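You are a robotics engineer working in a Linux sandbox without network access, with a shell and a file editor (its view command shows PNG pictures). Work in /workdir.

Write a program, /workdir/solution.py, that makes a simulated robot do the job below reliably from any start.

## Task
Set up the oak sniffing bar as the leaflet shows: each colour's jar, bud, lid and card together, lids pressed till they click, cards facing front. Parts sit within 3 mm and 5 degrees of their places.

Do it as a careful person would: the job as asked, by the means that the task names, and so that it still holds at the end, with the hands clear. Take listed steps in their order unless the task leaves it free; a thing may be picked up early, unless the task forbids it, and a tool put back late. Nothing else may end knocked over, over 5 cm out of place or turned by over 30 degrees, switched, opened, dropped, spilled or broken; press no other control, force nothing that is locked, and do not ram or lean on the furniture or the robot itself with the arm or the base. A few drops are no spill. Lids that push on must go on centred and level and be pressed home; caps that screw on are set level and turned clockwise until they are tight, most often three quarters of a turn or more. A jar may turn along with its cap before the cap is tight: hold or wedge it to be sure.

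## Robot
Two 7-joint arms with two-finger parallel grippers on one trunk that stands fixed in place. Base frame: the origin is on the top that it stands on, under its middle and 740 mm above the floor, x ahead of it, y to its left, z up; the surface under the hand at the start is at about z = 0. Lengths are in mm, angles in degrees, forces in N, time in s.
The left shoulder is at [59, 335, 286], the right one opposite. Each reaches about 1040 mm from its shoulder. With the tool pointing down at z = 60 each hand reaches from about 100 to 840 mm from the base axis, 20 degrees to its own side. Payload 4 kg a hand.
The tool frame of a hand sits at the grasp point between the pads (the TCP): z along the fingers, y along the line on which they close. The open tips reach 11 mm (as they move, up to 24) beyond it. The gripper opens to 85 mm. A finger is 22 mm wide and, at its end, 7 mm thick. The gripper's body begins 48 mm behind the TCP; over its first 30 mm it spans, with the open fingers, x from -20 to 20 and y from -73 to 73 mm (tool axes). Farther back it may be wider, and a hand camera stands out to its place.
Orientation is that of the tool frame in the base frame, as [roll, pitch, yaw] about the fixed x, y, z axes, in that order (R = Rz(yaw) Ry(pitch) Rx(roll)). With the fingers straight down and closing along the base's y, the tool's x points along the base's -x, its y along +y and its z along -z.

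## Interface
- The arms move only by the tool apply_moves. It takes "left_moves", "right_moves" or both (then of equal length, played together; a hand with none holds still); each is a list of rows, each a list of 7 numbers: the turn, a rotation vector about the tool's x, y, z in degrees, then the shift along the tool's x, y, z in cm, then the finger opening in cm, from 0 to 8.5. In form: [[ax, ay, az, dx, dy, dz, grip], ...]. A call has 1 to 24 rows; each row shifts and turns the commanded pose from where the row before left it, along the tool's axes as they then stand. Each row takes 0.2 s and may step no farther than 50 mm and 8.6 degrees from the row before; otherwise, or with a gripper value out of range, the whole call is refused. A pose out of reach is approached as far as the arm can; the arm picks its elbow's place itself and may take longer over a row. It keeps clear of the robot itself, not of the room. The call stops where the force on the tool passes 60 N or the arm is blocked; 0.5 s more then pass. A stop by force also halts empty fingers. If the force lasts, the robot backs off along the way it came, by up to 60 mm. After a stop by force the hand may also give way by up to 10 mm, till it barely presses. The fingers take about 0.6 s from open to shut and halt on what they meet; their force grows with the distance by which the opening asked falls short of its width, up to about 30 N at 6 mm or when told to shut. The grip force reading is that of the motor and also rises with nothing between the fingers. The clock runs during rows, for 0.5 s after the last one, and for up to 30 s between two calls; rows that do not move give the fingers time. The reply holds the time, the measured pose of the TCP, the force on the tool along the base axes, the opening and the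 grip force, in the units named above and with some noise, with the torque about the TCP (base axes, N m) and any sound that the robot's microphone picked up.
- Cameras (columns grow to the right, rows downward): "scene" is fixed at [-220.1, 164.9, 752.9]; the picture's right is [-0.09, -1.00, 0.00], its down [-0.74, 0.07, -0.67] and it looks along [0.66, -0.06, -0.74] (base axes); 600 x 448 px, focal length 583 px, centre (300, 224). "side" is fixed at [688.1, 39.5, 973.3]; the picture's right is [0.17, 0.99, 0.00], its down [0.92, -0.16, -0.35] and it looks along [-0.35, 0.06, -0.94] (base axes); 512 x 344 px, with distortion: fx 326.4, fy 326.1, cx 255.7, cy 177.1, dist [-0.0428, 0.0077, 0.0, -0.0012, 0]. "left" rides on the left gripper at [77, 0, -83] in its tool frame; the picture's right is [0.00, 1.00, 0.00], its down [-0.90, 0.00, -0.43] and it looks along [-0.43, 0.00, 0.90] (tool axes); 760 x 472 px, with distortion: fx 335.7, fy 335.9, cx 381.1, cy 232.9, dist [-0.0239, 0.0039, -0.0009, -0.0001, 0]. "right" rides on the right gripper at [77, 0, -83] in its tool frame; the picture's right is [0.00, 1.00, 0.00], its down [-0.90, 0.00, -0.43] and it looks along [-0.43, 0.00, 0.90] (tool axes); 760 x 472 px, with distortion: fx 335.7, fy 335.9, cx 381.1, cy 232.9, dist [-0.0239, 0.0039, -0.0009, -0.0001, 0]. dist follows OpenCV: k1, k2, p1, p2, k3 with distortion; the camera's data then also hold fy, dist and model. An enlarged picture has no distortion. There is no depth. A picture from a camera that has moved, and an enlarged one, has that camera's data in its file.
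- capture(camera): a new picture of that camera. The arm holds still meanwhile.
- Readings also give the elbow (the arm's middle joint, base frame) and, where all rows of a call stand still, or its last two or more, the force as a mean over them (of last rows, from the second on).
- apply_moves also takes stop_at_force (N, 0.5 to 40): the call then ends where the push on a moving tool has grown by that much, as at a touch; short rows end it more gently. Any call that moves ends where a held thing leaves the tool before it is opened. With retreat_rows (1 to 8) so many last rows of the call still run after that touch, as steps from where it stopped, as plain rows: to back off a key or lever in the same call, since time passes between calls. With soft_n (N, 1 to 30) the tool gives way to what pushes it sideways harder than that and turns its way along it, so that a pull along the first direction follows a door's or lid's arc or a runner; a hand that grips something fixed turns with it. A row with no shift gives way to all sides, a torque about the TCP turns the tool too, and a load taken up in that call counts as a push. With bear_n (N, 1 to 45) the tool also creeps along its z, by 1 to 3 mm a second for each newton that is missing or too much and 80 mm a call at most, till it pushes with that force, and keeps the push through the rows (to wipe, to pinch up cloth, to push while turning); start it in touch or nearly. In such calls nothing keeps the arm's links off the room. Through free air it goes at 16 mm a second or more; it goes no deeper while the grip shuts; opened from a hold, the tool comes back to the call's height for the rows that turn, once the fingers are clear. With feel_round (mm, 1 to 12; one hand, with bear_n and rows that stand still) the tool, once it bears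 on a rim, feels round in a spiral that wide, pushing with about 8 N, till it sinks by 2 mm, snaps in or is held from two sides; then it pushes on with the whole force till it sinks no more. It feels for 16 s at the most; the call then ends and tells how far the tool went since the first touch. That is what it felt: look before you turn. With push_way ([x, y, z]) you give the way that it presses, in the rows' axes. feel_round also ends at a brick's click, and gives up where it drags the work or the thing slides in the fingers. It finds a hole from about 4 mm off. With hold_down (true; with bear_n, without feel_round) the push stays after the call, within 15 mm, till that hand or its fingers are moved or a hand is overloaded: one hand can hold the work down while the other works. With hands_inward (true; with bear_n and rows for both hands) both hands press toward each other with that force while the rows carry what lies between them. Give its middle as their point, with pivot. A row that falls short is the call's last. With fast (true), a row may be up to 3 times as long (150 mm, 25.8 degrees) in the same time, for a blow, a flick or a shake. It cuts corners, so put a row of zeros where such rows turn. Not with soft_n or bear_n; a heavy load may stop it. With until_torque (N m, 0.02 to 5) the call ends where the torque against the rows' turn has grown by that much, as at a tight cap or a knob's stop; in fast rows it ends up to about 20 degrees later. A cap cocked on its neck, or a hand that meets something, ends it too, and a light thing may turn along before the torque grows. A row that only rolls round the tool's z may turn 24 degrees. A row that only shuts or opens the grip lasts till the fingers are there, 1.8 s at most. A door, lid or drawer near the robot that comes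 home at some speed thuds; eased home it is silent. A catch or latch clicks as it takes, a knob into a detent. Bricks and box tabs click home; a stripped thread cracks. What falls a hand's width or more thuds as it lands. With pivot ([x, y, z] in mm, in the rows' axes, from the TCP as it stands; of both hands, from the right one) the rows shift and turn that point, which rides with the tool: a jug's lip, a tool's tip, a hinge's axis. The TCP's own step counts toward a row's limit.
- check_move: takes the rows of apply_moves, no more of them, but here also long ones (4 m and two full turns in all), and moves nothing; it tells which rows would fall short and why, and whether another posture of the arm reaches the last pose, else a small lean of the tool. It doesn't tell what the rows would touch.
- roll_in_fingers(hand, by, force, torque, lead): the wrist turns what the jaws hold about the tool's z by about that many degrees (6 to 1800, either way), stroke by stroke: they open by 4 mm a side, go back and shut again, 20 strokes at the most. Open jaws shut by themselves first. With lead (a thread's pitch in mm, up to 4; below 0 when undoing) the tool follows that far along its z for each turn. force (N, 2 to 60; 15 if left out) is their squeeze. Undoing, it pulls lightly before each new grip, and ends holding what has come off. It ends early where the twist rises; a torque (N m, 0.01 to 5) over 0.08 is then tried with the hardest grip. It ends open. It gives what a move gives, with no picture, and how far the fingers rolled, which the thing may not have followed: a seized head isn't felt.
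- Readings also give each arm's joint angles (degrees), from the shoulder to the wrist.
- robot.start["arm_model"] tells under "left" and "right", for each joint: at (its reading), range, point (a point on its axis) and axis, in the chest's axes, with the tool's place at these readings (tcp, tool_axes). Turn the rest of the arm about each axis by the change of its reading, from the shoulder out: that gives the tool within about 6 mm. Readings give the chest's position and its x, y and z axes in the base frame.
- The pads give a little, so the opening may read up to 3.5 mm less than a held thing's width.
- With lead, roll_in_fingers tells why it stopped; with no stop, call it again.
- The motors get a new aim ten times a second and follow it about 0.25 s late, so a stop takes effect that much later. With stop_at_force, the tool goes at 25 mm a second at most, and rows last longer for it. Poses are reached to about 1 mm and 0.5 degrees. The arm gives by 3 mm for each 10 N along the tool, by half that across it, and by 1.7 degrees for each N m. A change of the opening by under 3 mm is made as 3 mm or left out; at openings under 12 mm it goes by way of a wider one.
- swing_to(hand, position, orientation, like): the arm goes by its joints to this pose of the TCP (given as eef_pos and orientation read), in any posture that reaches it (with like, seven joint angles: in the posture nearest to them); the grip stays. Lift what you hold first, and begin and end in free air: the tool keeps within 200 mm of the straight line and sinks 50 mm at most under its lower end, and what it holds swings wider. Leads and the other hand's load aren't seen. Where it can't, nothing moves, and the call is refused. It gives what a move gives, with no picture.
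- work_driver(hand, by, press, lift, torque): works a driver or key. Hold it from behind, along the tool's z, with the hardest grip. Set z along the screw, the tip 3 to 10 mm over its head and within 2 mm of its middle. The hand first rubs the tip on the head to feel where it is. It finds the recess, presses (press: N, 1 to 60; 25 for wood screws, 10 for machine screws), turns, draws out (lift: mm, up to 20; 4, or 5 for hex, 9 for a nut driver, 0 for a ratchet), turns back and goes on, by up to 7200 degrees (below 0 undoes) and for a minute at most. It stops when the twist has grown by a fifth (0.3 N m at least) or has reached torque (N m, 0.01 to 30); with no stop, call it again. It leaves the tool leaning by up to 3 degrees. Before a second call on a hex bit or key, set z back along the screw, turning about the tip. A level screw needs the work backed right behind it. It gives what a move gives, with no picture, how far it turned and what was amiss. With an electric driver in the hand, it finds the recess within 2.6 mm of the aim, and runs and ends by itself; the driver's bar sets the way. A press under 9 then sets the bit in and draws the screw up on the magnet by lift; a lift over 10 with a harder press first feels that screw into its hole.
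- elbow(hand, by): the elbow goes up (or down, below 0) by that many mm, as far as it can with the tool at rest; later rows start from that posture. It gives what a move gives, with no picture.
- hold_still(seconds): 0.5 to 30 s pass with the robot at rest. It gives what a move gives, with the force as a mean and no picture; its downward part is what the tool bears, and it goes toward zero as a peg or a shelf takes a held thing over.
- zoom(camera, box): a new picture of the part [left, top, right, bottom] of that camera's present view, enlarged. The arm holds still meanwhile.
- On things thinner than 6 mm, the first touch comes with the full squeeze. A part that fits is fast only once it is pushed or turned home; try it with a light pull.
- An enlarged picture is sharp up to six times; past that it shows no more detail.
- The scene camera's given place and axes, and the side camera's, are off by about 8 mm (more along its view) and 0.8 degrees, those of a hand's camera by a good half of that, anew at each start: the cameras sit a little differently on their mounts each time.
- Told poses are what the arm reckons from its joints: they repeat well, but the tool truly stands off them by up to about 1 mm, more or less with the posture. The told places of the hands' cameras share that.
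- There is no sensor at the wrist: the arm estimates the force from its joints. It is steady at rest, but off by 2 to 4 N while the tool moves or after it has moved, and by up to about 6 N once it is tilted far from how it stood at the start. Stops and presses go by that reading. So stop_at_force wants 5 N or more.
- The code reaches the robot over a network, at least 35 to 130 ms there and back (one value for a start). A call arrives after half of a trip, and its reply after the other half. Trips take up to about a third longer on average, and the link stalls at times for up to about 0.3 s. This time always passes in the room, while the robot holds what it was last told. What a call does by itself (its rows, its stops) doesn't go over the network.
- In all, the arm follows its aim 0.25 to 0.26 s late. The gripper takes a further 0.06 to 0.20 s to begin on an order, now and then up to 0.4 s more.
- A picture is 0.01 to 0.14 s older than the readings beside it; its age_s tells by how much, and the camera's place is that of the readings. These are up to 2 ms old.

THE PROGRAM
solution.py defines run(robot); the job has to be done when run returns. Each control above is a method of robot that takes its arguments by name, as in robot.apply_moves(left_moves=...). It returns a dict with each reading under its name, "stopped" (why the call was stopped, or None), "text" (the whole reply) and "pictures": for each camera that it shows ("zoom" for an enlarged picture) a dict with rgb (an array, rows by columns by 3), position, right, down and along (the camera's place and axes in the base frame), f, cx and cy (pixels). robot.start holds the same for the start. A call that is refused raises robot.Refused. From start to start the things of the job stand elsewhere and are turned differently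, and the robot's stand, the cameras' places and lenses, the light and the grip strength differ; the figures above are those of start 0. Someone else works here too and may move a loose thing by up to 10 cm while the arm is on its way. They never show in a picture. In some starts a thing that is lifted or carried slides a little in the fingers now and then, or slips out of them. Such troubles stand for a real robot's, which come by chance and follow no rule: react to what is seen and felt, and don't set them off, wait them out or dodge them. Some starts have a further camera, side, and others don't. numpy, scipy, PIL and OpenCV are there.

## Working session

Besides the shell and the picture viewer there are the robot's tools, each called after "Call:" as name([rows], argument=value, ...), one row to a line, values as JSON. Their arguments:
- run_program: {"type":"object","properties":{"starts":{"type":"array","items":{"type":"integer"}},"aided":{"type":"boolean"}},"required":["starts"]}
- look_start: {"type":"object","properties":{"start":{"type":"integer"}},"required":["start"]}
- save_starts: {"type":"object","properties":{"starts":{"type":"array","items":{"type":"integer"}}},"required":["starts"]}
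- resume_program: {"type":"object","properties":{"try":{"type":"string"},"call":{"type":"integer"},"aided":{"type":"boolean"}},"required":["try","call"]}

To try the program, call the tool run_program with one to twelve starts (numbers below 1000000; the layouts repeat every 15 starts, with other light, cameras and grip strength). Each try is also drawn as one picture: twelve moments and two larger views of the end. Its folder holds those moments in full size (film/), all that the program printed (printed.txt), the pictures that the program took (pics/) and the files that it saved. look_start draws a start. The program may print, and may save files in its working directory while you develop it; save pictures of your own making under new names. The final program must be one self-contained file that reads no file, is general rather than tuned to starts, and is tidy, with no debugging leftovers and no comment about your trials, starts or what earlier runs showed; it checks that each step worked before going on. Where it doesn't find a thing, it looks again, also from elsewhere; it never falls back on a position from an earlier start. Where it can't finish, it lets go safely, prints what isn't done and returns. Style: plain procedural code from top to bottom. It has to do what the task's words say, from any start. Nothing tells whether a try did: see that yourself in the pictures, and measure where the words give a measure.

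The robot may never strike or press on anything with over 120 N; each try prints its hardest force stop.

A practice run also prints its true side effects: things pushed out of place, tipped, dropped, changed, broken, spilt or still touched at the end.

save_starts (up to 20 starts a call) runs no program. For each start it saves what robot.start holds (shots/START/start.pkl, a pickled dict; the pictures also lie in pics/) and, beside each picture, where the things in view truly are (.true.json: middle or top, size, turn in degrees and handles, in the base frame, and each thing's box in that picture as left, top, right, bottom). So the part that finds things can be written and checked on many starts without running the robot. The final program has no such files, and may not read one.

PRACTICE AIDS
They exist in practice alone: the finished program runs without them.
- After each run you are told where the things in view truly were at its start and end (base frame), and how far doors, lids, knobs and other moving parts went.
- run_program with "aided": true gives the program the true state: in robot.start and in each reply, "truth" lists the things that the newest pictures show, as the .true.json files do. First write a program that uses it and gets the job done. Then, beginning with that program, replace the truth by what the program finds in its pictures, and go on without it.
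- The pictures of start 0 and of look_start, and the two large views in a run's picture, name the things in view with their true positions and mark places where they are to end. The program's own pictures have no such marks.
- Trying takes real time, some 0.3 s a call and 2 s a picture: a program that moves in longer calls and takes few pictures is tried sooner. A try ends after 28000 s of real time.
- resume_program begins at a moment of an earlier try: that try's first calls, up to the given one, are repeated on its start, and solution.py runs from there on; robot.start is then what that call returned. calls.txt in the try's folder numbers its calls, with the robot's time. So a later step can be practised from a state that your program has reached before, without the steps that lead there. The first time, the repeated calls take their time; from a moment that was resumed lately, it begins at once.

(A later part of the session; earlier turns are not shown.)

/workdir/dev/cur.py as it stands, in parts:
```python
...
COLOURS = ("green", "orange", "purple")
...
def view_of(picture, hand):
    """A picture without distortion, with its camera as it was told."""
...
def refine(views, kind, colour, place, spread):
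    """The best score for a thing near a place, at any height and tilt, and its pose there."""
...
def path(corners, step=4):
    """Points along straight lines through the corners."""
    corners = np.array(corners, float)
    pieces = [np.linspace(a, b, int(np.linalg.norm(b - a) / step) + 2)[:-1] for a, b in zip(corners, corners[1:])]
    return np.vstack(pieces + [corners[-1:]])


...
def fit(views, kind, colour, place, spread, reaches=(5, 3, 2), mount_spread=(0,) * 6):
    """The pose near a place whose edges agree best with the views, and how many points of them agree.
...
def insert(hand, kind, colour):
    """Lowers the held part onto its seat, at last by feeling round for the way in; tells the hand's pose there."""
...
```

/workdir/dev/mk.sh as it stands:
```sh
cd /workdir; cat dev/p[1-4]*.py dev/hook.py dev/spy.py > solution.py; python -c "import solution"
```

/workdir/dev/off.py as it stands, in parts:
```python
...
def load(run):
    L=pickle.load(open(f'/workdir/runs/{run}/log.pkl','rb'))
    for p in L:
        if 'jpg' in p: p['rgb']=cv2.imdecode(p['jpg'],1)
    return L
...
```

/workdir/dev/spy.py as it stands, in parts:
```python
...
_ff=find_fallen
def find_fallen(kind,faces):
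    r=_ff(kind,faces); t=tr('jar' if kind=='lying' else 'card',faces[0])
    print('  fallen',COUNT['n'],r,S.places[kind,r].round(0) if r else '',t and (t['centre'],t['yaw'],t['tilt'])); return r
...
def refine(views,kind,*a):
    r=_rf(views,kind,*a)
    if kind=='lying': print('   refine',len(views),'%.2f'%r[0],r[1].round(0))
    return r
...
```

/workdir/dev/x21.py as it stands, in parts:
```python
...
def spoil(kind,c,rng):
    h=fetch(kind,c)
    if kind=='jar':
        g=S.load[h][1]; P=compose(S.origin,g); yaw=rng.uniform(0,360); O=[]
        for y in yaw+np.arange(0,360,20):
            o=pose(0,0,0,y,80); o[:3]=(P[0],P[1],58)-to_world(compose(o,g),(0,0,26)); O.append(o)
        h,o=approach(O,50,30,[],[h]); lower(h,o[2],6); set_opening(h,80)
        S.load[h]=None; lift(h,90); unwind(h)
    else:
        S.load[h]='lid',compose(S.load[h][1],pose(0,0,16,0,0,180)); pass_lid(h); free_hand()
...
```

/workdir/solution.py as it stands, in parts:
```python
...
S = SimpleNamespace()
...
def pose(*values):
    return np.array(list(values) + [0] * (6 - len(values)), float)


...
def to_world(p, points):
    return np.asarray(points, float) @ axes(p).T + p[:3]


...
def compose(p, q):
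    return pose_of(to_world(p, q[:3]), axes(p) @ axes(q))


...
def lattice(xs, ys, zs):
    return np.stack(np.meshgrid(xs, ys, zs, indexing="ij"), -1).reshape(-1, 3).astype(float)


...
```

Call:
run_program(starts=[12,13,3,9], aided=true)

```text
start 12: the program crashed; ended at 183 s after 104 calls; force stops 0; side effects: none; picture: runs/116_start12/film.png
truly, at the start (base frame, mm): oak jar bar middle [361.0, -114.0, 14.0], turned -36.0 degrees; green sniffing jar middle [79.0, -85.0, 26.0], turned -8.0 degrees; green bud middle [543.0, -400.0, 14.0], turned 29.0 degrees; green name card middle [594.0, -282.0, 63.0], turned -48.0 degrees; orange sniffing jar middle [185.0, 56.0, 26.0], turned -37.0 degrees; orange bud middle [483.0, -325.0, 14.0], turned 43.0 degrees; orange name card middle [623.0, -257.0, 63.0], turned -48.0 degrees; purple sniffing jar middle [154.0, -33.0, 26.0], turned -39.0 degrees; purple bud middle [513.0, -362.0, 14.0], turned 57.0 degrees; purple name card middle [566.0, -307.0, 63.0], turned -48.0 degrees; green lens lid middle [265.0, 129.0, 8.0], turned -40.0 degrees; orange lens lid middle [66.0, 112.0, 8.0], turned -43.0 degrees; purple lens lid middle [134.0, 160.0, 8.0], turned -63.0 degrees; leaflet middle [588.0, 43.0, 133.0], turned -55.0 degrees; sample tray middle [513.0, -363.0, 4.0], turned -51.0 degrees; card holder middle [594.0, -283.0, 13.0], turned -48.0 degrees
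truly, at the end (base frame, mm): oak jar bar middle [361.0, -114.0, 14.0], turned -36.0 degrees; green sniffing jar middle [79.0, -85.0, 26.0], turned -8.0 degrees; green bud middle [543.0, -400.0, 14.0], turned 29.0 degrees; green name card middle [594.0, -282.0, 63.0], turned -48.0 degrees; orange sniffing jar middle [185.0, 55.0, 26.0], turned -36.0 degrees; orange bud middle [483.0, -325.0, 14.0], turned 43.0 degrees; orange name card middle [623.0, -257.0, 63.0], turned -48.0 degrees; purple sniffing jar middle [154.0, -33.0, 26.0], turned -39.0 degrees; purple bud middle [513.0, -362.0, 14.0], turned 57.0 degrees; purple name card middle [566.0, -307.0, 63.0], turned -48.0 degrees; green lens lid middle [265.0, 129.0, 8.0], turned -40.0 degrees; orange lens lid middle [66.0, 112.0, 8.0], turned -43.0 degrees; purple lens lid middle [134.0, 160.0, 8.0], turned -63.0 degrees; leaflet middle [588.0, 43.0, 133.0], turned -55.0 degrees
== jar orange 83
Trouble with the spoil: no hand finds a clear way there
   at 98

104 182.7
Traceback (most recent call last):
  File "solution.py", line 1629, in run
    try: _run(robot)
         ~~~~^^^^^^^
  File "solution.py", line 1667, in _run
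    if (kind,c) not in S.done and (kind=='jar' or ('jar',c) in S.done) and not attempt(f"{c} {kind}", set_up, kind, c): S.places.pop((kind,c),None)
                                                                               ~~~~~~~^^^^^^^^^^^^^^^^^^^^^^^^^^^^^^^^
  File "solution.py", line 1483, in attempt
    step(*arguments)
    ~~~~^^^^^^^^^^^^
  File "solution.py", line 1439, in set_up
    elif kind == "jar" and (kind, colour) in S.lifted and find_fallen("lying", [colour], 0.7):
                                                          ~~~~~~~~~~~^^^^^^^^^^^^^^^^^^^^^^^^
TypeError: find_fallen() takes 2 positional arguments but 3 were given

start 13: the program crashed; ended at 188 s after 97 calls; force stops 0; side effects: none; picture: runs/116_start13/film.png
truly, at the start (base frame, mm): oak jar bar middle [296.0, -48.0, 14.0], turned -46.0 degrees; green sniffing jar middle [-10.0, 119.0, 26.0], turned -48.0 degrees; green bud middle [370.0, -366.0, 14.0], turned 49.0 degrees; green name card middle [643.0, -150.0, 63.0], turned -77.0 degrees; orange sniffing jar middle [154.0, 133.0, 26.0], turned -36.0 degrees; orange bud middle [288.0, -317.0, 14.0], turned 63.0 degrees; orange name card middle [680.0, -141.0, 63.0], turned -77.0 degrees; purple sniffing jar middle [120.0, -36.0, 26.0], turned -35.0 degrees; purple bud middle [329.0, -341.0, 14.0], turned 77.0 degrees; purple name card middle [606.0, -158.0, 63.0], turned -77.0 degrees; green lens lid middle [261.0, 213.0, 8.0], turned -49.0 degrees; orange lens lid middle [73.0, 225.0, 8.0], turned -50.0 degrees; purple lens lid middle [173.0, 267.0, 8.0], turned -31.0 degrees; leaflet middle [462.0, 225.0, 133.0], turned -47.0 degrees; sample tray middle [329.0, -341.0, 4.0], turned -31.0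 degrees; card holder middle [642.0, -150.0, 13.0], turned -77.0 degrees
truly, at the end (base frame, mm): oak jar bar middle [296.0, -48.0, 14.0], turned -46.0 degrees; green sniffing jar middle [-10.0, 119.0, 26.0], turned -48.0 degrees; green bud middle [370.0, -366.0, 14.0], turned 49.0 degrees; green name card middle [643.0, -150.0, 63.0], turned -77.0 degrees; orange sniffing jar middle [134.0, 135.0, 25.0], turned 70.0 degrees; orange bud middle [288.0, -317.0, 14.0], turned 63.0 degrees; orange name card middle [680.0, -141.0, 63.0], turned -77.0 degrees; purple sniffing jar middle [120.0, -36.0, 26.0], turned -35.0 degrees; purple bud middle [329.0, -341.0, 14.0], turned 77.0 degrees; purple name card middle [606.0, -158.0, 63.0], turned -77.0 degrees; green lens lid middle [261.0, 213.0, 8.0], turned -49.0 degrees; orange lens lid middle [73.0, 225.0, 8.0], turned -50.0 degrees; purple lens lid middle [173.0, 267.0, 8.0], turned -31.0 degrees; sample tray middle [329.0, -341.0, 4.0], turned -31.0 degrees
== jar orange 79
  unwind 88 spoil right
  unwind 95 attempt right

97 188.0
Traceback (most recent call last):
  File "solution.py", line 1629, in run
    try: _run(robot)
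         ~~~~^^^^^^^
  File "solution.py", line 1667, in _run
    if (kind,c) not in S.done and (kind=='jar' or ('jar',c) in S.done) and not attempt(f"{c} {kind}", set_up, kind, c): S.places.pop((kind,c),None)
                                                                               ~~~~~~~^^^^^^^^^^^^^^^^^^^^^^^^^^^^^^^^
  File "solution.py", line 1483, in attempt
    step(*arguments)
    ~~~~^^^^^^^^^^^^
  File "solution.py", line 1439, in set_up
    elif kind == "jar" and (kind, colour) in S.lifted and find_fallen("lying", [colour], 0.7):
                                                          ~~~~~~~~~~~^^^^^^^^^^^^^^^^^^^^^^^^
TypeError: find_fallen() takes 2 positional arguments but 3 were given

start 3: the program crashed; ended at 184 s after 104 calls; force stops 0; side effects: none; picture: runs/116_start3/film.png
truly, at the start (base frame, mm): oak jar bar middle [302.0, -53.0, 14.0], turned -64.0 degrees; green sniffing jar middle [-6.0, 116.0, 26.0], turned -29.0 degrees; green bud middle [336.0, -415.0, 14.0], turned 14.0 degrees; green name card middle [528.0, -175.0, 63.0], turned -9.0 degrees; orange sniffing jar middle [136.0, 130.0, 26.0], turned -39.0 degrees; orange bud middle [297.0, -327.0, 14.0], turned 28.0 degrees; orange name card middle [534.0, -138.0, 63.0], turned -9.0 degrees; purple sniffing jar middle [93.0, -53.0, 26.0], turned -45.0 degrees; purple bud middle [316.0, -371.0, 14.0], turned 42.0 degrees; purple name card middle [522.0, -213.0, 63.0], turned -9.0 degrees; green lens lid middle [297.0, 169.0, 8.0], turned -51.0 degrees; orange lens lid middle [53.0, 188.0, 8.0], turned -53.0 degrees; purple lens lid middle [150.0, 260.0, 8.0], turned -56.0 degrees; leaflet middle [509.0, 195.0, 133.0], turned -49.0 degrees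; card holder middle [528.0, -177.0, 13.0], turned -9.0 degrees; sample tray middle [316.0, -371.0, 4.0], turned -66.0 degrees
truly, at the end (base frame, mm): oak jar bar middle [302.0, -53.0, 14.0], turned -64.0 degrees; green sniffing jar middle [-6.0, 116.0, 26.0], turned -29.0 degrees; green bud middle [336.0, -415.0, 14.0], turned 14.0 degrees; green name card middle [528.0, -175.0, 63.0], turned -9.0 degrees; orange sniffing jar middle [136.0, 129.0, 26.0], turned -38.0 degrees; orange bud middle [297.0, -327.0, 14.0], turned 28.0 degrees; orange name card middle [534.0, -138.0, 63.0], turned -9.0 degrees; purple sniffing jar middle [93.0, -53.0, 26.0], turned -45.0 degrees; purple bud middle [316.0, -371.0, 14.0], turned 42.0 degrees; purple name card middle [522.0, -213.0, 63.0], turned -9.0 degrees; green lens lid middle [297.0, 169.0, 8.0], turned -51.0 degrees; orange lens lid middle [53.0, 188.0, 8.0], turned -53.0 degrees; purple lens lid middle [150.0, 260.0, 8.0], turned -56.0 degrees; leaflet middle [509.0, 195.0, 133.0], turned -49.0 degrees
== jar orange 83
Trouble with the spoil: no hand finds a clear way there
   at 97

104 184.4
Traceback (most recent call last):
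  File "solution.py", line 1629, in run
    try: _run(robot)
         ~~~~^^^^^^^
  File "solution.py", line 1667, in _run
    if (kind,c) not in S.done and (kind=='jar' or ('jar',c) in S.done) and not attempt(f"{c} {kind}", set_up, kind, c): S.places.pop((kind,c),None)
                                                                               ~~~~~~~^^^^^^^^^^^^^^^^^^^^^^^^^^^^^^^^
  File "solution.py", line 1483, in attempt
    step(*arguments)
    ~~~~^^^^^^^^^^^^
  File "solution.py", line 1439, in set_up
    elif kind == "jar" and (kind, colour) in S.lifted and find_fallen("lying", [colour], 0.7):
                                                          ~~~~~~~~~~~^^^^^^^^^^^^^^^^^^^^^^^^
TypeError: find_fallen() takes 2 positional arguments but 3 were given

start 9: the program crashed; ended at 165 s after 94 calls; force stops 0; side effects: none; picture: runs/116_start9/film.png
truly, at the start (base frame, mm): oak jar bar middle [360.0, -47.0, 14.0], turned -48.0 degrees; green sniffing jar middle [54.0, 110.0, 26.0], turned -51.0 degrees; green bud middle [476.0, -345.0, 14.0], turned 47.0 degrees; green name card middle [560.0, -210.0, 63.0], turned -51.0 degrees; orange sniffing jar middle [179.0, 91.0, 26.0], turned -41.0 degrees; orange bud middle [395.0, -293.0, 14.0], turned 61.0 degrees; orange name card middle [589.0, -186.0, 63.0], turned -51.0 degrees; purple sniffing jar middle [134.0, -54.0, 26.0], turned -52.0 degrees; purple bud middle [436.0, -319.0, 14.0], turned 75.0 degrees; purple name card middle [530.0, -234.0, 63.0], turned -51.0 degrees; green lens lid middle [247.0, 203.0, 8.0], turned -49.0 degrees; orange lens lid middle [123.0, 156.0, 8.0], turned -65.0 degrees; purple lens lid middle [191.0, 319.0, 8.0], turned -23.0 degrees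; card holder middle [559.0, -211.0, 13.0], turned -51.0 degrees; sample tray middle [435.0, -319.0, 4.0], turned -33.0 degrees; leaflet middle [550.0, 138.0, 133.0], turned -49.0 degrees
truly, at the end (base frame, mm): oak jar bar middle [360.0, -47.0, 14.0], turned -48.0 degrees; green sniffing jar middle [54.0, 110.0, 26.0], turned -51.0 degrees; green bud middle [476.0, -345.0, 14.0], turned 47.0 degrees; green name card middle [560.0, -210.0, 63.0], turned -51.0 degrees; orange sniffing jar middle [179.0, 91.0, 26.0], turned -41.0 degrees; orange bud middle [395.0, -293.0, 14.0], turned 61.0 degrees; orange name card middle [589.0, -186.0, 63.0], turned -51.0 degrees; purple sniffing jar middle [134.0, -54.0, 26.0], turned -52.0 degrees; purple bud middle [436.0, -319.0, 14.0], turned 75.0 degrees; purple name card middle [530.0, -234.0, 63.0], turned -51.0 degrees; green lens lid middle [247.0, 203.0, 8.0], turned -49.0 degrees; orange lens lid middle [123.0, 156.0, 8.0], turned -65.0 degrees; purple lens lid middle [191.0, 319.0, 8.0], turned -23.0 degrees; leaflet middle [550.0, 138.0, 133.0], turned -49.0 degrees
== jar orange 79
Trouble with the spoil: no hand finds a clear way there
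   at 87

94 165.2
Traceback (most recent call last):
  File "solution.py", line 1629, in run
    try: _run(robot)
         ~~~~^^^^^^^
  File "solution.py", line 1667, in _run
    if (kind,c) not in S.done and (kind=='jar' or ('jar',c) in S.done) and not attempt(f"{c} {kind}", set_up, kind, c): S.places.pop((kind,c),None)
                                                                               ~~~~~~~^^^^^^^^^^^^^^^^^^^^^^^^^^^^^^^^
  File "solution.py", line 1483, in attempt
    step(*arguments)
    ~~~~^^^^^^^^^^^^
  File "solution.py", line 1439, in set_up
    elif kind == "jar" and (kind, colour) in S.lifted and find_fallen("lying", [colour], 0.7):
                                                          ~~~~~~~~~~~^^^^^^^^^^^^^^^^^^^^^^^^
TypeError: find_fallen() takes 2 positional arguments but 3 were given
```

```bash
cd /workdir; python3 - <<'E'
def sub(f,a,b):
    s=open(f).read(); assert s.count(a)==1,(f,a,s.count(a)); open(f,'w').write(s.replace(a,b))
sub('dev/spy.py','''def find_fallen(kind,faces):
    r=_ff(kind,faces)''','''def find_fallen(kind,faces,e):
    r=_ff(kind,faces,e)''')
sub('dev/spy.py',"if kind=='lying': print('   refine',len(views),","if kind in('lying','jar') and len(views)>1: print('   refine',kind,")
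sub('dev/x21.py','''        for y in yaw+np.arange(0,360,20):
            o=pose(0,0,0,y,80); o[:3]=(P[0],P[1],58)-to_world(compose(o,g),(0,0,26)); O.append(o)
''','''        for y in yaw+np.arange(0,360,30):
          for P in to_world(S.places['bar',None],lattice((-230,-120,0,120),(-130,0,130),[0])):
            o=pose(0,0,0,y,76); o[:3]=(P[0],P[1],62)-to_world(compose(o,g),(0,0,26)); O.append(o)
''')
E
sh dev/mk.sh; cat dev/x21.py >> solution.py; python3 -c "import solution"
```

```text
(no output)
```

Call:
run_program(starts=[12,13,3,9], aided=true)

```text
start 12: the program ran to its end; ended at 964 s after 656 calls; force stops 0; side effects: none; picture: runs/117_start12/film.png
truly, at the start (base frame, mm): oak jar bar middle [361.0, -114.0, 14.0], turned -36.0 degrees; green sniffing jar middle [79.0, -85.0, 26.0], turned -8.0 degrees; green bud middle [543.0, -400.0, 14.0], turned 29.0 degrees; green name card middle [594.0, -282.0, 63.0], turned -48.0 degrees; orange sniffing jar middle [185.0, 56.0, 26.0], turned -37.0 degrees; orange bud middle [483.0, -325.0, 14.0], turned 43.0 degrees; orange name card middle [623.0, -257.0, 63.0], turned -48.0 degrees; purple sniffing jar middle [154.0, -33.0, 26.0], turned -39.0 degrees; purple bud middle [513.0, -362.0, 14.0], turned 57.0 degrees; purple name card middle [566.0, -307.0, 63.0], turned -48.0 degrees; green lens lid middle [265.0, 129.0, 8.0], turned -40.0 degrees; orange lens lid middle [66.0, 112.0, 8.0], turned -43.0 degrees; purple lens lid middle [134.0, 160.0, 8.0], turned -63.0 degrees; leaflet middle [588.0, 43.0, 133.0], turned -55.0 degrees; sample tray middle [513.0, -363.0, 4.0], turned -51.0 degrees; card holder middle [594.0, -283.0, 13.0], turned -48.0 degrees
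truly, at the end (base frame, mm): oak jar bar middle [361.0, -114.0, 14.0], turned -36.0 degrees; green sniffing jar middle [79.0, -85.0, 26.0], turned -8.0 degrees; green bud middle [543.0, -400.0, 14.0], turned 29.0 degrees; green name card middle [594.0, -282.0, 63.0], turned -48.0 degrees; orange sniffing jar middle [356.0, -120.0, 41.0], turned -144.0 degrees; orange bud middle [483.0, -325.0, 14.0], turned 43.0 degrees; orange name card middle [623.0, -257.0, 63.0], turned -48.0 degrees; purple sniffing jar middle [435.0, -177.0, 41.0], turned -89.0 degrees; purple bud middle [513.0, -362.0, 14.0], turned 57.0 degrees; purple name card middle [566.0, -307.0, 63.0], turned -48.0 degrees; green lens lid middle [265.0, 129.0, 8.0], turned -40.0 degrees; orange lens lid middle [356.0, -120.0, 69.0], turned -178.0 degrees; purple lens lid middle [435.0, -177.0, 69.0], turned -93.0 degrees; card holder middle [594.0, -283.0, 13.0], turned -48.0 degrees; sample tray middle [513.0, -363.0, 4.0], turned -51.0 degrees; leaflet middle [588.0, 43.0, 133.0], turned -55.0 degrees
== jar orange 83
  unwind 119 attempt right
   refine lying 0.87 [ 364. -302.    0.   91.   -3.    0.]
   refine jar 0.66 [ 362. -305.    1.   92.    0.    0.]
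   refine lying 0.60 [ 343. -154.   -8.   53.  -10.    0.]
   refine jar 0.44 [ 347. -154.   15.   54.    0.    0.]
  fallen 160 orange [ 364. -302.    0.   91.    0.    0.] ([365.0, -319.0, 25.0], 2.0, 90)
  unwind 174 pass_jar right
  take_over 176 187 left jar False
  unwind 192 pass_jar right
  take_over 194 208 left jar True
  MOVED 212 orange sniffing jar by 214 z94 t2
  MOVED 214 orange sniffing jar by 34 z60 t2
  MOVED 218 orange sniffing jar by 19 z41 t0
   -> True 0,-1,0 y72 t0
== jar purple 218
  unwind 243 attempt right
   refine lying 0.87 [ 364. -291.    1.   63.   -3.    0.]
   refine jar 0.69 [ 362. -296.    6.   65.    0.    0.]
   refine lying 0.44 [ 403. -206.   -4.   82.    6.    0.]
   refine jar 0.36 [ 414. -209.   15.   49.    0.    0.]
  fallen 284 purple [ 364. -291.    1.   63.    0.    0.] ([357.0, -307.0, 25.0], -25.0, 90)
  unwind 303 pass_jar right
  take_over 305 311 left jar False
  unwind 318 pass_jar right
  take_over 320 334 left jar True
  MOVED 338 purple sniffing jar by 175 z111 t2
  MOVED 341 purple sniffing jar by 49 z62 t2
  MOVED 345 purple sniffing jar by 21 z41 t0
   -> True -1,-1,0 y-52 t0
== lid orange 345
  unwind 361 pass_lid left
  unwind 376 take_over right
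  take_over 363 380 right lid True
   at 380
  unwind 386 free_hand left
  unwind 393 free_hand left
  unwind 424 pass_lid right
  take_over 426 438 left lid True
   -> True -1,0,0 y38 t0
== lid purple 498
  unwind 515 pass_lid left
  unwind 531 take_over right
  take_over 517 535 right lid True
   at 535
  unwind 541 free_hand left
  unwind 569 pass_lid right
  unwind 584 take_over left
  take_over 571 588 left lid True
   -> True 1,1,0 y-57 t0

654 964.0

start 13: the program ran to its end; ended at 1118 s after 754 calls; force stops 0; side effects: none; picture: runs/117_start13/film.png
truly, at the start (base frame, mm): oak jar bar middle [296.0, -48.0, 14.0], turned -46.0 degrees; green sniffing jar middle [-10.0, 119.0, 26.0], turned -48.0 degrees; green bud middle [370.0, -366.0, 14.0], turned 49.0 degrees; green name card middle [643.0, -150.0, 63.0], turned -77.0 degrees; orange sniffing jar middle [154.0, 133.0, 26.0], turned -36.0 degrees; orange bud middle [288.0, -317.0, 14.0], turned 63.0 degrees; orange name card middle [680.0, -141.0, 63.0], turned -77.0 degrees; purple sniffing jar middle [120.0, -36.0, 26.0], turned -35.0 degrees; purple bud middle [329.0, -341.0, 14.0], turned 77.0 degrees; purple name card middle [606.0, -158.0, 63.0], turned -77.0 degrees; green lens lid middle [261.0, 213.0, 8.0], turned -49.0 degrees; orange lens lid middle [73.0, 225.0, 8.0], turned -50.0 degrees; purple lens lid middle [173.0, 267.0, 8.0], turned -31.0 degrees; leaflet middle [462.0, 225.0, 133.0], turned -47.0 degrees; sample tray middle [329.0, -341.0, 4.0], turned -31.0 degrees; card holder middle [642.0, -150.0, 13.0], turned -77.0 degrees
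truly, at the end (base frame, mm): 
== jar orange 79
  unwind 93 attempt right
   refine lying 0.56 [272. -83. -11.  44. -12.   0.]
   refine jar 0.44 [275. -85.  17.  43.   0.   0.]
   refine lying 0.62 [ 355. -123.   22.   95.   -4.    0.]
   refine jar 0.94 [ 354. -122.   25.   89.    0.    0.]
  fallen 134 None  ([356.0, -123.0, 41.0], -40.0, 0)
Trouble with the orange jar: it is not where it was
   at 188
   refine lying 0.62 [ 360. -121.   21.   85.   -8.    0.]
   refine jar 0.94 [ 354. -119.   16.  108.    0.    0.]
   refine lying 0.56 [267. -87.   4.  49. -12.   0.]
   refine jar 0.44 [274. -85.  15.  45.   0.   0.]
  fallen 229 None  ([356.0, -123.0, 41.0], -40.0, 0)
Trouble with the orange jar: it is not where it was
   at 284
   refine lying 0.57 [ 356. -121.   21.   76.   -9.    0.]
   refine jar 0.92 [ 356. -123.   28.   74.    0.    0.]
   refine lying 0.56 [272. -83. -10.  45. -12.   0.]
   refine jar 0.42 [276. -86.  14.  37.   0.   0.]
  fallen 323 None  ([356.0, -123.0, 41.0], -40.0, 0)
   -> False 96,-1,-0 y6 t0
== jar purple 371
  unwind 438 attempt left
   refine lying 0.43 [ 331. -158.   -1.   78.   -2.    0.]
   refine jar 0.33 [ 332. -149.   16.   43.    0.    0.]
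  fallen 473 None  ([220.0, -394.0, 25.0], 101.0, 90)
  unwind 535 reach_for left
Trouble with the purple jar: it is not where it was
   at 541
   refine lying 0.44 [ 320. -152.   -3.   75.   14.    0.]
   refine jar 0.33 [ 332. -151.   16.   42.    0.    0.]
  fallen 569 None  ([220.0, -394.0, 25.0], 101.0, 90)
Trouble with the purple jar: it is not where it was
   at 586
   refine lying 0.45 [ 320. -150.   -5.   76.   11.    0.]
   refine jar 0.35 [ 331. -151.   15.   42.    0.    0.]
  fallen 614 None  ([220.0, -394.0, 25.0], 101.0, 90)
   -> False 100,-287,-16 y-33 t90
== lid orange 624
  unwind 660 hold_out right
  unwind 665 pass_lid left
  take_over 667 680 right lid True
   at 680
  unwind 686 free_hand left
   -> False -71,-121,-61 y-10 t180
== lid purple 694
  MOVED 707 orange lens lid by 322 z8 t180
  unwind 718 pass_lid left
  unwind 733 take_over right
  take_over 720 737 right lid True
   at 737
  unwind 743 free_hand left
   -> False -167,-123,-45 y-89 t179

754 1117.9

start 3: the program ran to its end; ended at 873 s after 514 calls; force stops 0; side effects: none; picture: runs/117_start3/film.png
truly, at the start (base frame, mm): oak jar bar middle [302.0, -53.0, 14.0], turned -64.0 degrees; green sniffing jar middle [-6.0, 116.0, 26.0], turned -29.0 degrees; green bud middle [336.0, -415.0, 14.0], turned 14.0 degrees; green name card middle [528.0, -175.0, 63.0], turned -9.0 degrees; orange sniffing jar middle [136.0, 130.0, 26.0], turned -39.0 degrees; orange bud middle [297.0, -327.0, 14.0], turned 28.0 degrees; orange name card middle [534.0, -138.0, 63.0], turned -9.0 degrees; purple sniffing jar middle [93.0, -53.0, 26.0], turned -45.0 degrees; purple bud middle [316.0, -371.0, 14.0], turned 42.0 degrees; purple name card middle [522.0,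 -213.0, 63.0], turned -9.0 degrees; green lens lid middle [297.0, 169.0, 8.0], turned -51.0 degrees; orange lens lid middle [53.0, 188.0, 8.0], turned -53.0 degrees; purple lens lid middle [150.0, 260.0, 8.0], turned -56.0 degrees; leaflet middle [509.0, 195.0, 133.0], turned -49.0 degrees; card holder middle [528.0, -177.0, 13.0], turned -9.0 degrees; sample tray middle [316.0, -371.0, 4.0], turned -66.0 degrees
truly, at the end (base frame, mm): oak jar bar middle [302.0, -53.0, 14.0], turned -64.0 degrees; green sniffing jar middle [-6.0, 116.0, 26.0], turned -29.0 degrees; green bud middle [336.0, -415.0, 14.0], turned 14.0 degrees; green name card middle [528.0, -175.0, 63.0], turned -9.0 degrees; orange sniffing jar middle [295.0, -58.0, 41.0], turned 96.0 degrees; orange bud middle [300.0, -332.0, 14.0], turned 30.0 degrees; orange name card middle [534.0, -138.0, 63.0], turned -9.0 degrees; purple sniffing jar middle [338.0, -142.0, 41.0], turned 162.0 degrees; purple bud middle [316.0, -371.0, 14.0], turned 42.0 degrees; purple name card middle [522.0, -213.0, 63.0], turned -9.0 degrees; green lens lid middle [295.0, 164.0, 8.0], turned -53.0 degrees; orange lens lid middle [276.0, -292.0, 14.0], turned -70.0 degrees; purple lens lid middle [338.0, -142.0, 69.0], turned 17.0 degrees; card holder middle [528.0, -177.0, 13.0], turned -9.0 degrees; sample tray middle [316.0, -371.0, 4.0], turned -66.0 degrees; leaflet middle [509.0, 195.0, 133.0], turned -50.0 degrees
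== jar orange 83
  unwind 102 attempt right
   refine lying 0.89 [ 246. -243.   -1.   93.   -3.    0.]
   refine jar 0.65 [ 244. -246.   -3.   91.    0.    0.]
   refine lying 0.56 [256. -90. -16.  30.  12.   0.]
   refine jar 0.43 [274. -85.  13.  34.   0.   0.]
  fallen 143 orange [ 246. -243.    0.   93.    0.    0.] ([246.0, -261.0, 25.0], -178.0, 90)
  unwind 157 pass_jar right
  take_over 159 167 left jar False
  unwind 177 pass_jar right
  take_over 179 189 left jar True
  MOVED 193 orange sniffing jar by 224 z100 t0
  MOVED 199 orange sniffing jar by 40 z60 t0
  MOVED 206 orange sniffing jar by 21 z41 t0
   -> True 1,-0,0 y-20 t0
== jar purple 206
  unwind 220 attempt right
  MOVED 225 green lens lid by 5 z8 t0
   refine lying 0.67 [296. 244.   2.  38.  -1.   0.]
   refine jar 0.86 [289. 243.  -5.  30.   0.   0.]
   refine lying 0.46 [ 297. -156.   -4.   59.    8.    0.]
   refine jar 0.36 [ 310. -160.   14.   27.    0.    0.]
  fallen 261 None  ([292.0, 248.0, 26.0], -119.0, 0)
   -> True 1,2,0 y47 t0
== lid orange 297
  unwind 312 pass_lid left
  unwind 326 take_over right
  take_over 314 330 right lid True
   at 330
  unwind 336 free_hand left
  MOVED 351 orange bud by 6 z14 t0
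Trouble with the orange lid: it is not where it was
   at 361
Trouble with the orange lid: it is not where it was
   at 371
   -> False 203,-120,-55 y-6 t166
== lid purple 378
  unwind 402 hold_out right
  unwind 411 pass_lid left
  take_over 413 426 right lid True
   at 426
  unwind 462 hold_out left
  unwind 478 pass_lid right
  take_over 480 493 left lid True
   -> True -0,1,0 y81 t0

514 872.6

start 9: the program ran to its end; ended at 890 s after 525 calls; force stops 0; side effects: none; picture: runs/117_start9/film.png
truly, at the start (base frame, mm): oak jar bar middle [360.0, -47.0, 14.0], turned -48.0 degrees; green sniffing jar middle [54.0, 110.0, 26.0], turned -51.0 degrees; green bud middle [476.0, -345.0, 14.0], turned 47.0 degrees; green name card middle [560.0, -210.0, 63.0], turned -51.0 degrees; orange sniffing jar middle [179.0, 91.0, 26.0], turned -41.0 degrees; orange bud middle [395.0, -293.0, 14.0], turned 61.0 degrees; orange name card middle [589.0, -186.0, 63.0], turned -51.0 degrees; purple sniffing jar middle [134.0, -54.0, 26.0], turned -52.0 degrees; purple bud middle [436.0, -319.0, 14.0], turned 75.0 degrees; purple name card middle [530.0, -234.0, 63.0], turned -51.0 degrees; green lens lid middle [247.0, 203.0, 8.0], turned -49.0 degrees; orange lens lid middle [123.0, 156.0, 8.0], turned -65.0 degrees; purple lens lid middle [191.0, 319.0, 8.0], turned -23.0 degrees; card holder middle [559.0, -211.0, 13.0], turned -51.0 degrees; sample tray middle [435.0, -319.0, 4.0], turned -33.0 degrees; leaflet middle [550.0, 138.0, 133.0], turned -49.0 degrees
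truly, at the end (base frame, mm): oak jar bar middle [360.0, -47.0, 14.0], turned -48.0 degrees; green sniffing jar middle [54.0, 110.0, 26.0], turned -51.0 degrees; green bud middle [476.0, -345.0, 14.0], turned 47.0 degrees; green name card middle [560.0, -210.0, 63.0], turned -51.0 degrees; orange sniffing jar middle [354.0, -52.0, 41.0], turned -31.0 degrees; orange bud middle [395.0, -293.0, 14.0], turned 61.0 degrees; orange name card middle [589.0, -186.0, 63.0], turned -51.0 degrees; purple sniffing jar middle [419.0, -123.0, 41.0], turned -1.0 degrees; purple bud middle [436.0, -319.0, 14.0], turned 75.0 degrees; purple name card middle [530.0, -234.0, 63.0], turned -51.0 degrees; green lens lid middle [245.0, 203.0, 8.0], turned -50.0 degrees; orange lens lid middle [354.0, -52.0, 69.0], turned 107.0 degrees; purple lens lid middle [419.0, -123.0, 69.0], turned -83.0 degrees; card holder middle [559.0, -211.0, 13.0], turned -51.0 degrees; sample tray middle [435.0, -319.0, 4.0], turned -33.0 degrees; leaflet middle [550.0, 138.0, 133.0], turned -49.0 degrees
== jar orange 79
  unwind 94 attempt right
   refine lying 0.87 [ 335. -230.    2.   66.   -2.    0.]
   refine jar 0.69 [ 331. -232.   -2.   65.    0.    0.]
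   refine lying 0.50 [323. -95.  -6.  49.  11.   0.]
   refine jar 0.45 [320. -63.  14.  44.   0.   0.]
  fallen 135 orange [ 335. -230.    2.   66.    0.    0.] ([329.0, -246.0, 25.0], 157.0, 90)
  unwind 161 pass_jar right
  take_over 163 170 left jar False
  unwind 175 pass_jar right
  take_over 177 191 left jar True
  MOVED 194 orange sniffing jar by 213 z110 t1
  MOVED 198 orange sniffing jar by 49 z61 t1
  MOVED 202 orange sniffing jar by 20 z41 t0
   -> True -1,-1,0 y17 t0
== jar purple 202
  unwind 215 attempt right
   refine lying 0.67 [342. 185.  -2.  20.   1.   0.]
   refine jar 0.81 [340. 186.  -6.  31.   0.   0.]
  fallen 246 None  ([342.0, 190.0, 26.0], -59.0, 0)
   -> True -1,0,0 y47 t0
== lid orange 280
  unwind 306 pass_lid left
  take_over 308 320 right lid True
   at 320
  unwind 326 free_hand left
  unwind 374 hold_out left
  unwind 379 pass_lid right
  take_over 381 393 left lid True
   -> True -0,0,0 y-25 t0
== lid purple 416
  unwind 430 pass_lid left
  unwind 443 take_over right
  take_over 432 447 right lid True
   at 447
  unwind 453 free_hand left
  unwind 488 pass_lid right
  unwind 502 take_over left
  take_over 490 506 left lid True
   -> True -0,1,0 y-34 t0

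525 889.9
```

```bash
cd /workdir; cat dev/p[1-4]*.py > dev/cur.py; cat > dev/t38.py <<'E'
import sys,glob,pickle,json; sys.path.insert(0,'/workdir/dev')
from cur import *
np.set_printoptions(suppress=True,precision=2,linewidth=200)
S.places={}; S.done=set()
for run in ('117_start13','117_start3','117_start9','115_start7','115_start12'):
    L=pickle.load(open(f'/workdir/runs/{run}/log.pkl','rb'))
    grp=[]
    for p in L:
        if 'hand' in p and abs(p['hand'][2]-210)<3 and abs(p['gap']-85)<1:
            if grp and np.hypot(*(grp[-1][-1]['hand']-p['hand'])[:2])<4 and len(grp[-1])<3: grp[-1].append(p)
            else: grp.append([p])
    for g in grp:
        if len(g)<2: continue
        V=[]; S.mount={}
        for p in g:
            p['rgb']=cv2.imdecode(p['jpg'],1); S.mount[p['cam']]=p['mount']; V.append(view_of(p,p['cam']))
        h=g[0]['hand']
        d,c=min((np.hypot(*(np.array(g[-1]['truth'][f'{c} sniffing jar']['centre'])-h[:3])[:2]),c) for c in COLOURS)
        t=g[-1]['truth'][f'{c} sniffing jar']
        if d>45 or t['tilt']>5: continue
        T=np.array(t['centre'])-[0,0,26]
        b=refine(V,'jar',c,pose(h[0],h[1],13),(15,15,15,0,0,0))
        f,n=fit(V,'jar',c,b[1],(5,5,15,0,0,0),(8,5,3,2))
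        print(run,g[0]['n'],len(g),c,T,'up %.2f'%b[0],(b[1][:3]-T).round(0),(f[:3]-T).round(1),n)
E
python3 dev/t38.py; grep -h "fallen" runs/*/printed.txt | head -50
```

```text
117_start13 128 3 orange [ 356. -123.   15.] up 0.94 [-2.  0. 14.] [-1.3 -0.1 -1.7] 108
117_start13 213 3 orange [ 356. -123.   15.] up 0.95 [-2.  0. 12.] [-1.1 -0.1 -1.9] 112
117_start13 307 3 orange [ 356. -123.   15.] up 0.94 [-2. -1. 17.] [-0.9 -0.1 -2.1] 117
117_start13 467 3 orange [ 356. -123.   15.] up 0.92 [-1.  2.  7.] [-0.8  0.5 -3.2] 110
117_start13 562 3 orange [ 356. -123.   15.] up 0.92 [-0. -0. 14.] [ 0.2  0.1 -2.5] 105
117_start13 607 3 orange [ 356. -123.   15.] up 0.92 [  1.   3. -24.] [ 0.5  0.4 -3.4] 111
117_start3 245 3 purple [292. 248.   0.] up 0.86 [-3. -5. -5.] [ 0.6  1.1 -4.1] 139
117_start9 240 3 purple [342. 190.   0.] up 0.82 [-1. -4. -6.] [-1.6  0.7 -4.2] 128
115_start7 124 3 orange [404. 321.   0.] up 0.96 [ 1. -6. -1.] [ 1.4 -0.6 -2.6] 137
115_start12 125 3 orange [144.  76.   0.] up 0.88 [-4. -5. -7.] [-0.9  0.6 -3.1] 137
115_start12 229 3 orange [149.  74.   0.] up 0.93 [ 3. -1.  5.] [-0.4 -0.4 -3.6] 126
115_start12 321 3 orange [151.  72.   0.] up 0.89 [-1. -5. -5.] [-1.   0.4 -2.4] 142
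115_start12 417 3 orange [149.  73.   0.] up 0.93 [ 3. -0.  6.] [-0.   0.6 -3.1] 120
115_start12 516 3 orange [153.  72.   0.] up 0.89 [-1. -6. -4.] [-0.5  0.1 -2.2] 141
115_start12 622 3 purple [118. -54.   0.] up 0.91 [6. 1. 0.] [-0.2 -0.3 -3.6] 128
115_start12 663 3 purple [118. -54.   0.] up 0.92 [ 4. -1. -3.] [-0.5  0.3 -2.3] 135
115_start12 721 3 purple [118. -54.   0.] up 0.93 [ 2. -0.  7.] [-0.4  0.1 -3.1] 122
115_start12 763 3 purple [118. -54.   0.] up 0.86 [0. 4. 2.] [-0.6 -0.5 -1.8] 146
  fallen 141 orange [149.  76.   0.  64.   0.   0.] ([144.0, 76.0, 26.0], 82.0, 0)
  fallen 246 orange [149.  72.   0.  59.   0.   0.] ([149.0, 74.0, 26.0], 81.0, 0)
  fallen 337 orange [155.  72.   0.  71.   0.   0.] ([151.0, 72.0, 26.0], 81.0, 0)
  fallen 434 orange [149.  72.   0.  59.   0.   0.] ([149.0, 73.0, 26.0], 81.0, 0)
  fallen 532 orange [154.  72.   0.  60.   0.   0.] ([153.0, 72.0, 26.0], 80.0, 0)
  fallen 639 purple [120. -52.   1. 141.   0.   0.] ([118.0, -54.0, 26.0], -68.0, 0)
  fallen 679 None  ([118.0, -54.0, 26.0], -68.0, 0)
  fallen 738 purple [121. -48.   6. 123.  -8.   0.] ([118.0, -54.0, 26.0], -68.0, 0)
  fallen 779 purple [119. -51.   2. 122.   0.   0.] ([118.0, -54.0, 26.0], -68.0, 0)
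  fallen 140 None  ([404.0, 321.0, 26.0], -74.0, 0)
  fallen 229 purple [298. 245.   2.  64.   0.   0.] ([288.0, 230.0, 25.0], -26.0, 90)
    elif kind == "jar" and (kind, colour) in S.lifted and find_fallen("lying", [colour], 0.7):
TypeError: find_fallen() takes 2 positional arguments but 3 were given
    elif kind == "jar" and (kind, colour) in S.lifted and find_fallen("lying", [colour], 0.7):
TypeError: find_fallen() takes 2 positional arguments but 3 were given
    elif kind == "jar" and (kind, colour) in S.lifted and find_fallen("lying", [colour], 0.7):
TypeError: find_fallen() takes 2 positional arguments but 3 were given
    elif kind == "jar" and (kind, colour) in S.lifted and find_fallen("lying", [colour], 0.7):
TypeError: find_fallen() takes 2 positional arguments but 3 were given
  fallen 160 orange [ 364. -302.    0.   91.    0.    0.] ([365.0, -319.0, 25.0], 2.0, 90)
  fallen 284 purple [ 364. -291.    1.   63.    0.    0.] ([357.0, -307.0, 25.0], -25.0, 90)
  fallen 134 None  ([356.0, -123.0, 41.0], -40.0, 0)
  fallen 229 None  ([356.0, -123.0, 41.0], -40.0, 0)
  fallen 323 None  ([356.0, -123.0, 41.0], -40.0, 0)
  fallen 473 None  ([220.0, -394.0, 25.0], 101.0, 90)
  fallen 569 None  ([220.0, -394.0, 25.0], 101.0, 90)
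  fallen 614 None  ([220.0, -394.0, 25.0], 101.0, 90)
  fallen 143 orange [ 246. -243.    0.   93.    0.    0.] ([246.0, -261.0, 25.0], -178.0, 90)
  fallen 261 None  ([292.0, 248.0, 26.0], -119.0, 0)
  fallen 135 orange [ 335. -230.    2.   66.    0.    0.] ([329.0, -246.0, 25.0], 157.0, 90)
  fallen 246 None  ([342.0, 190.0, 26.0], -59.0, 0)
```

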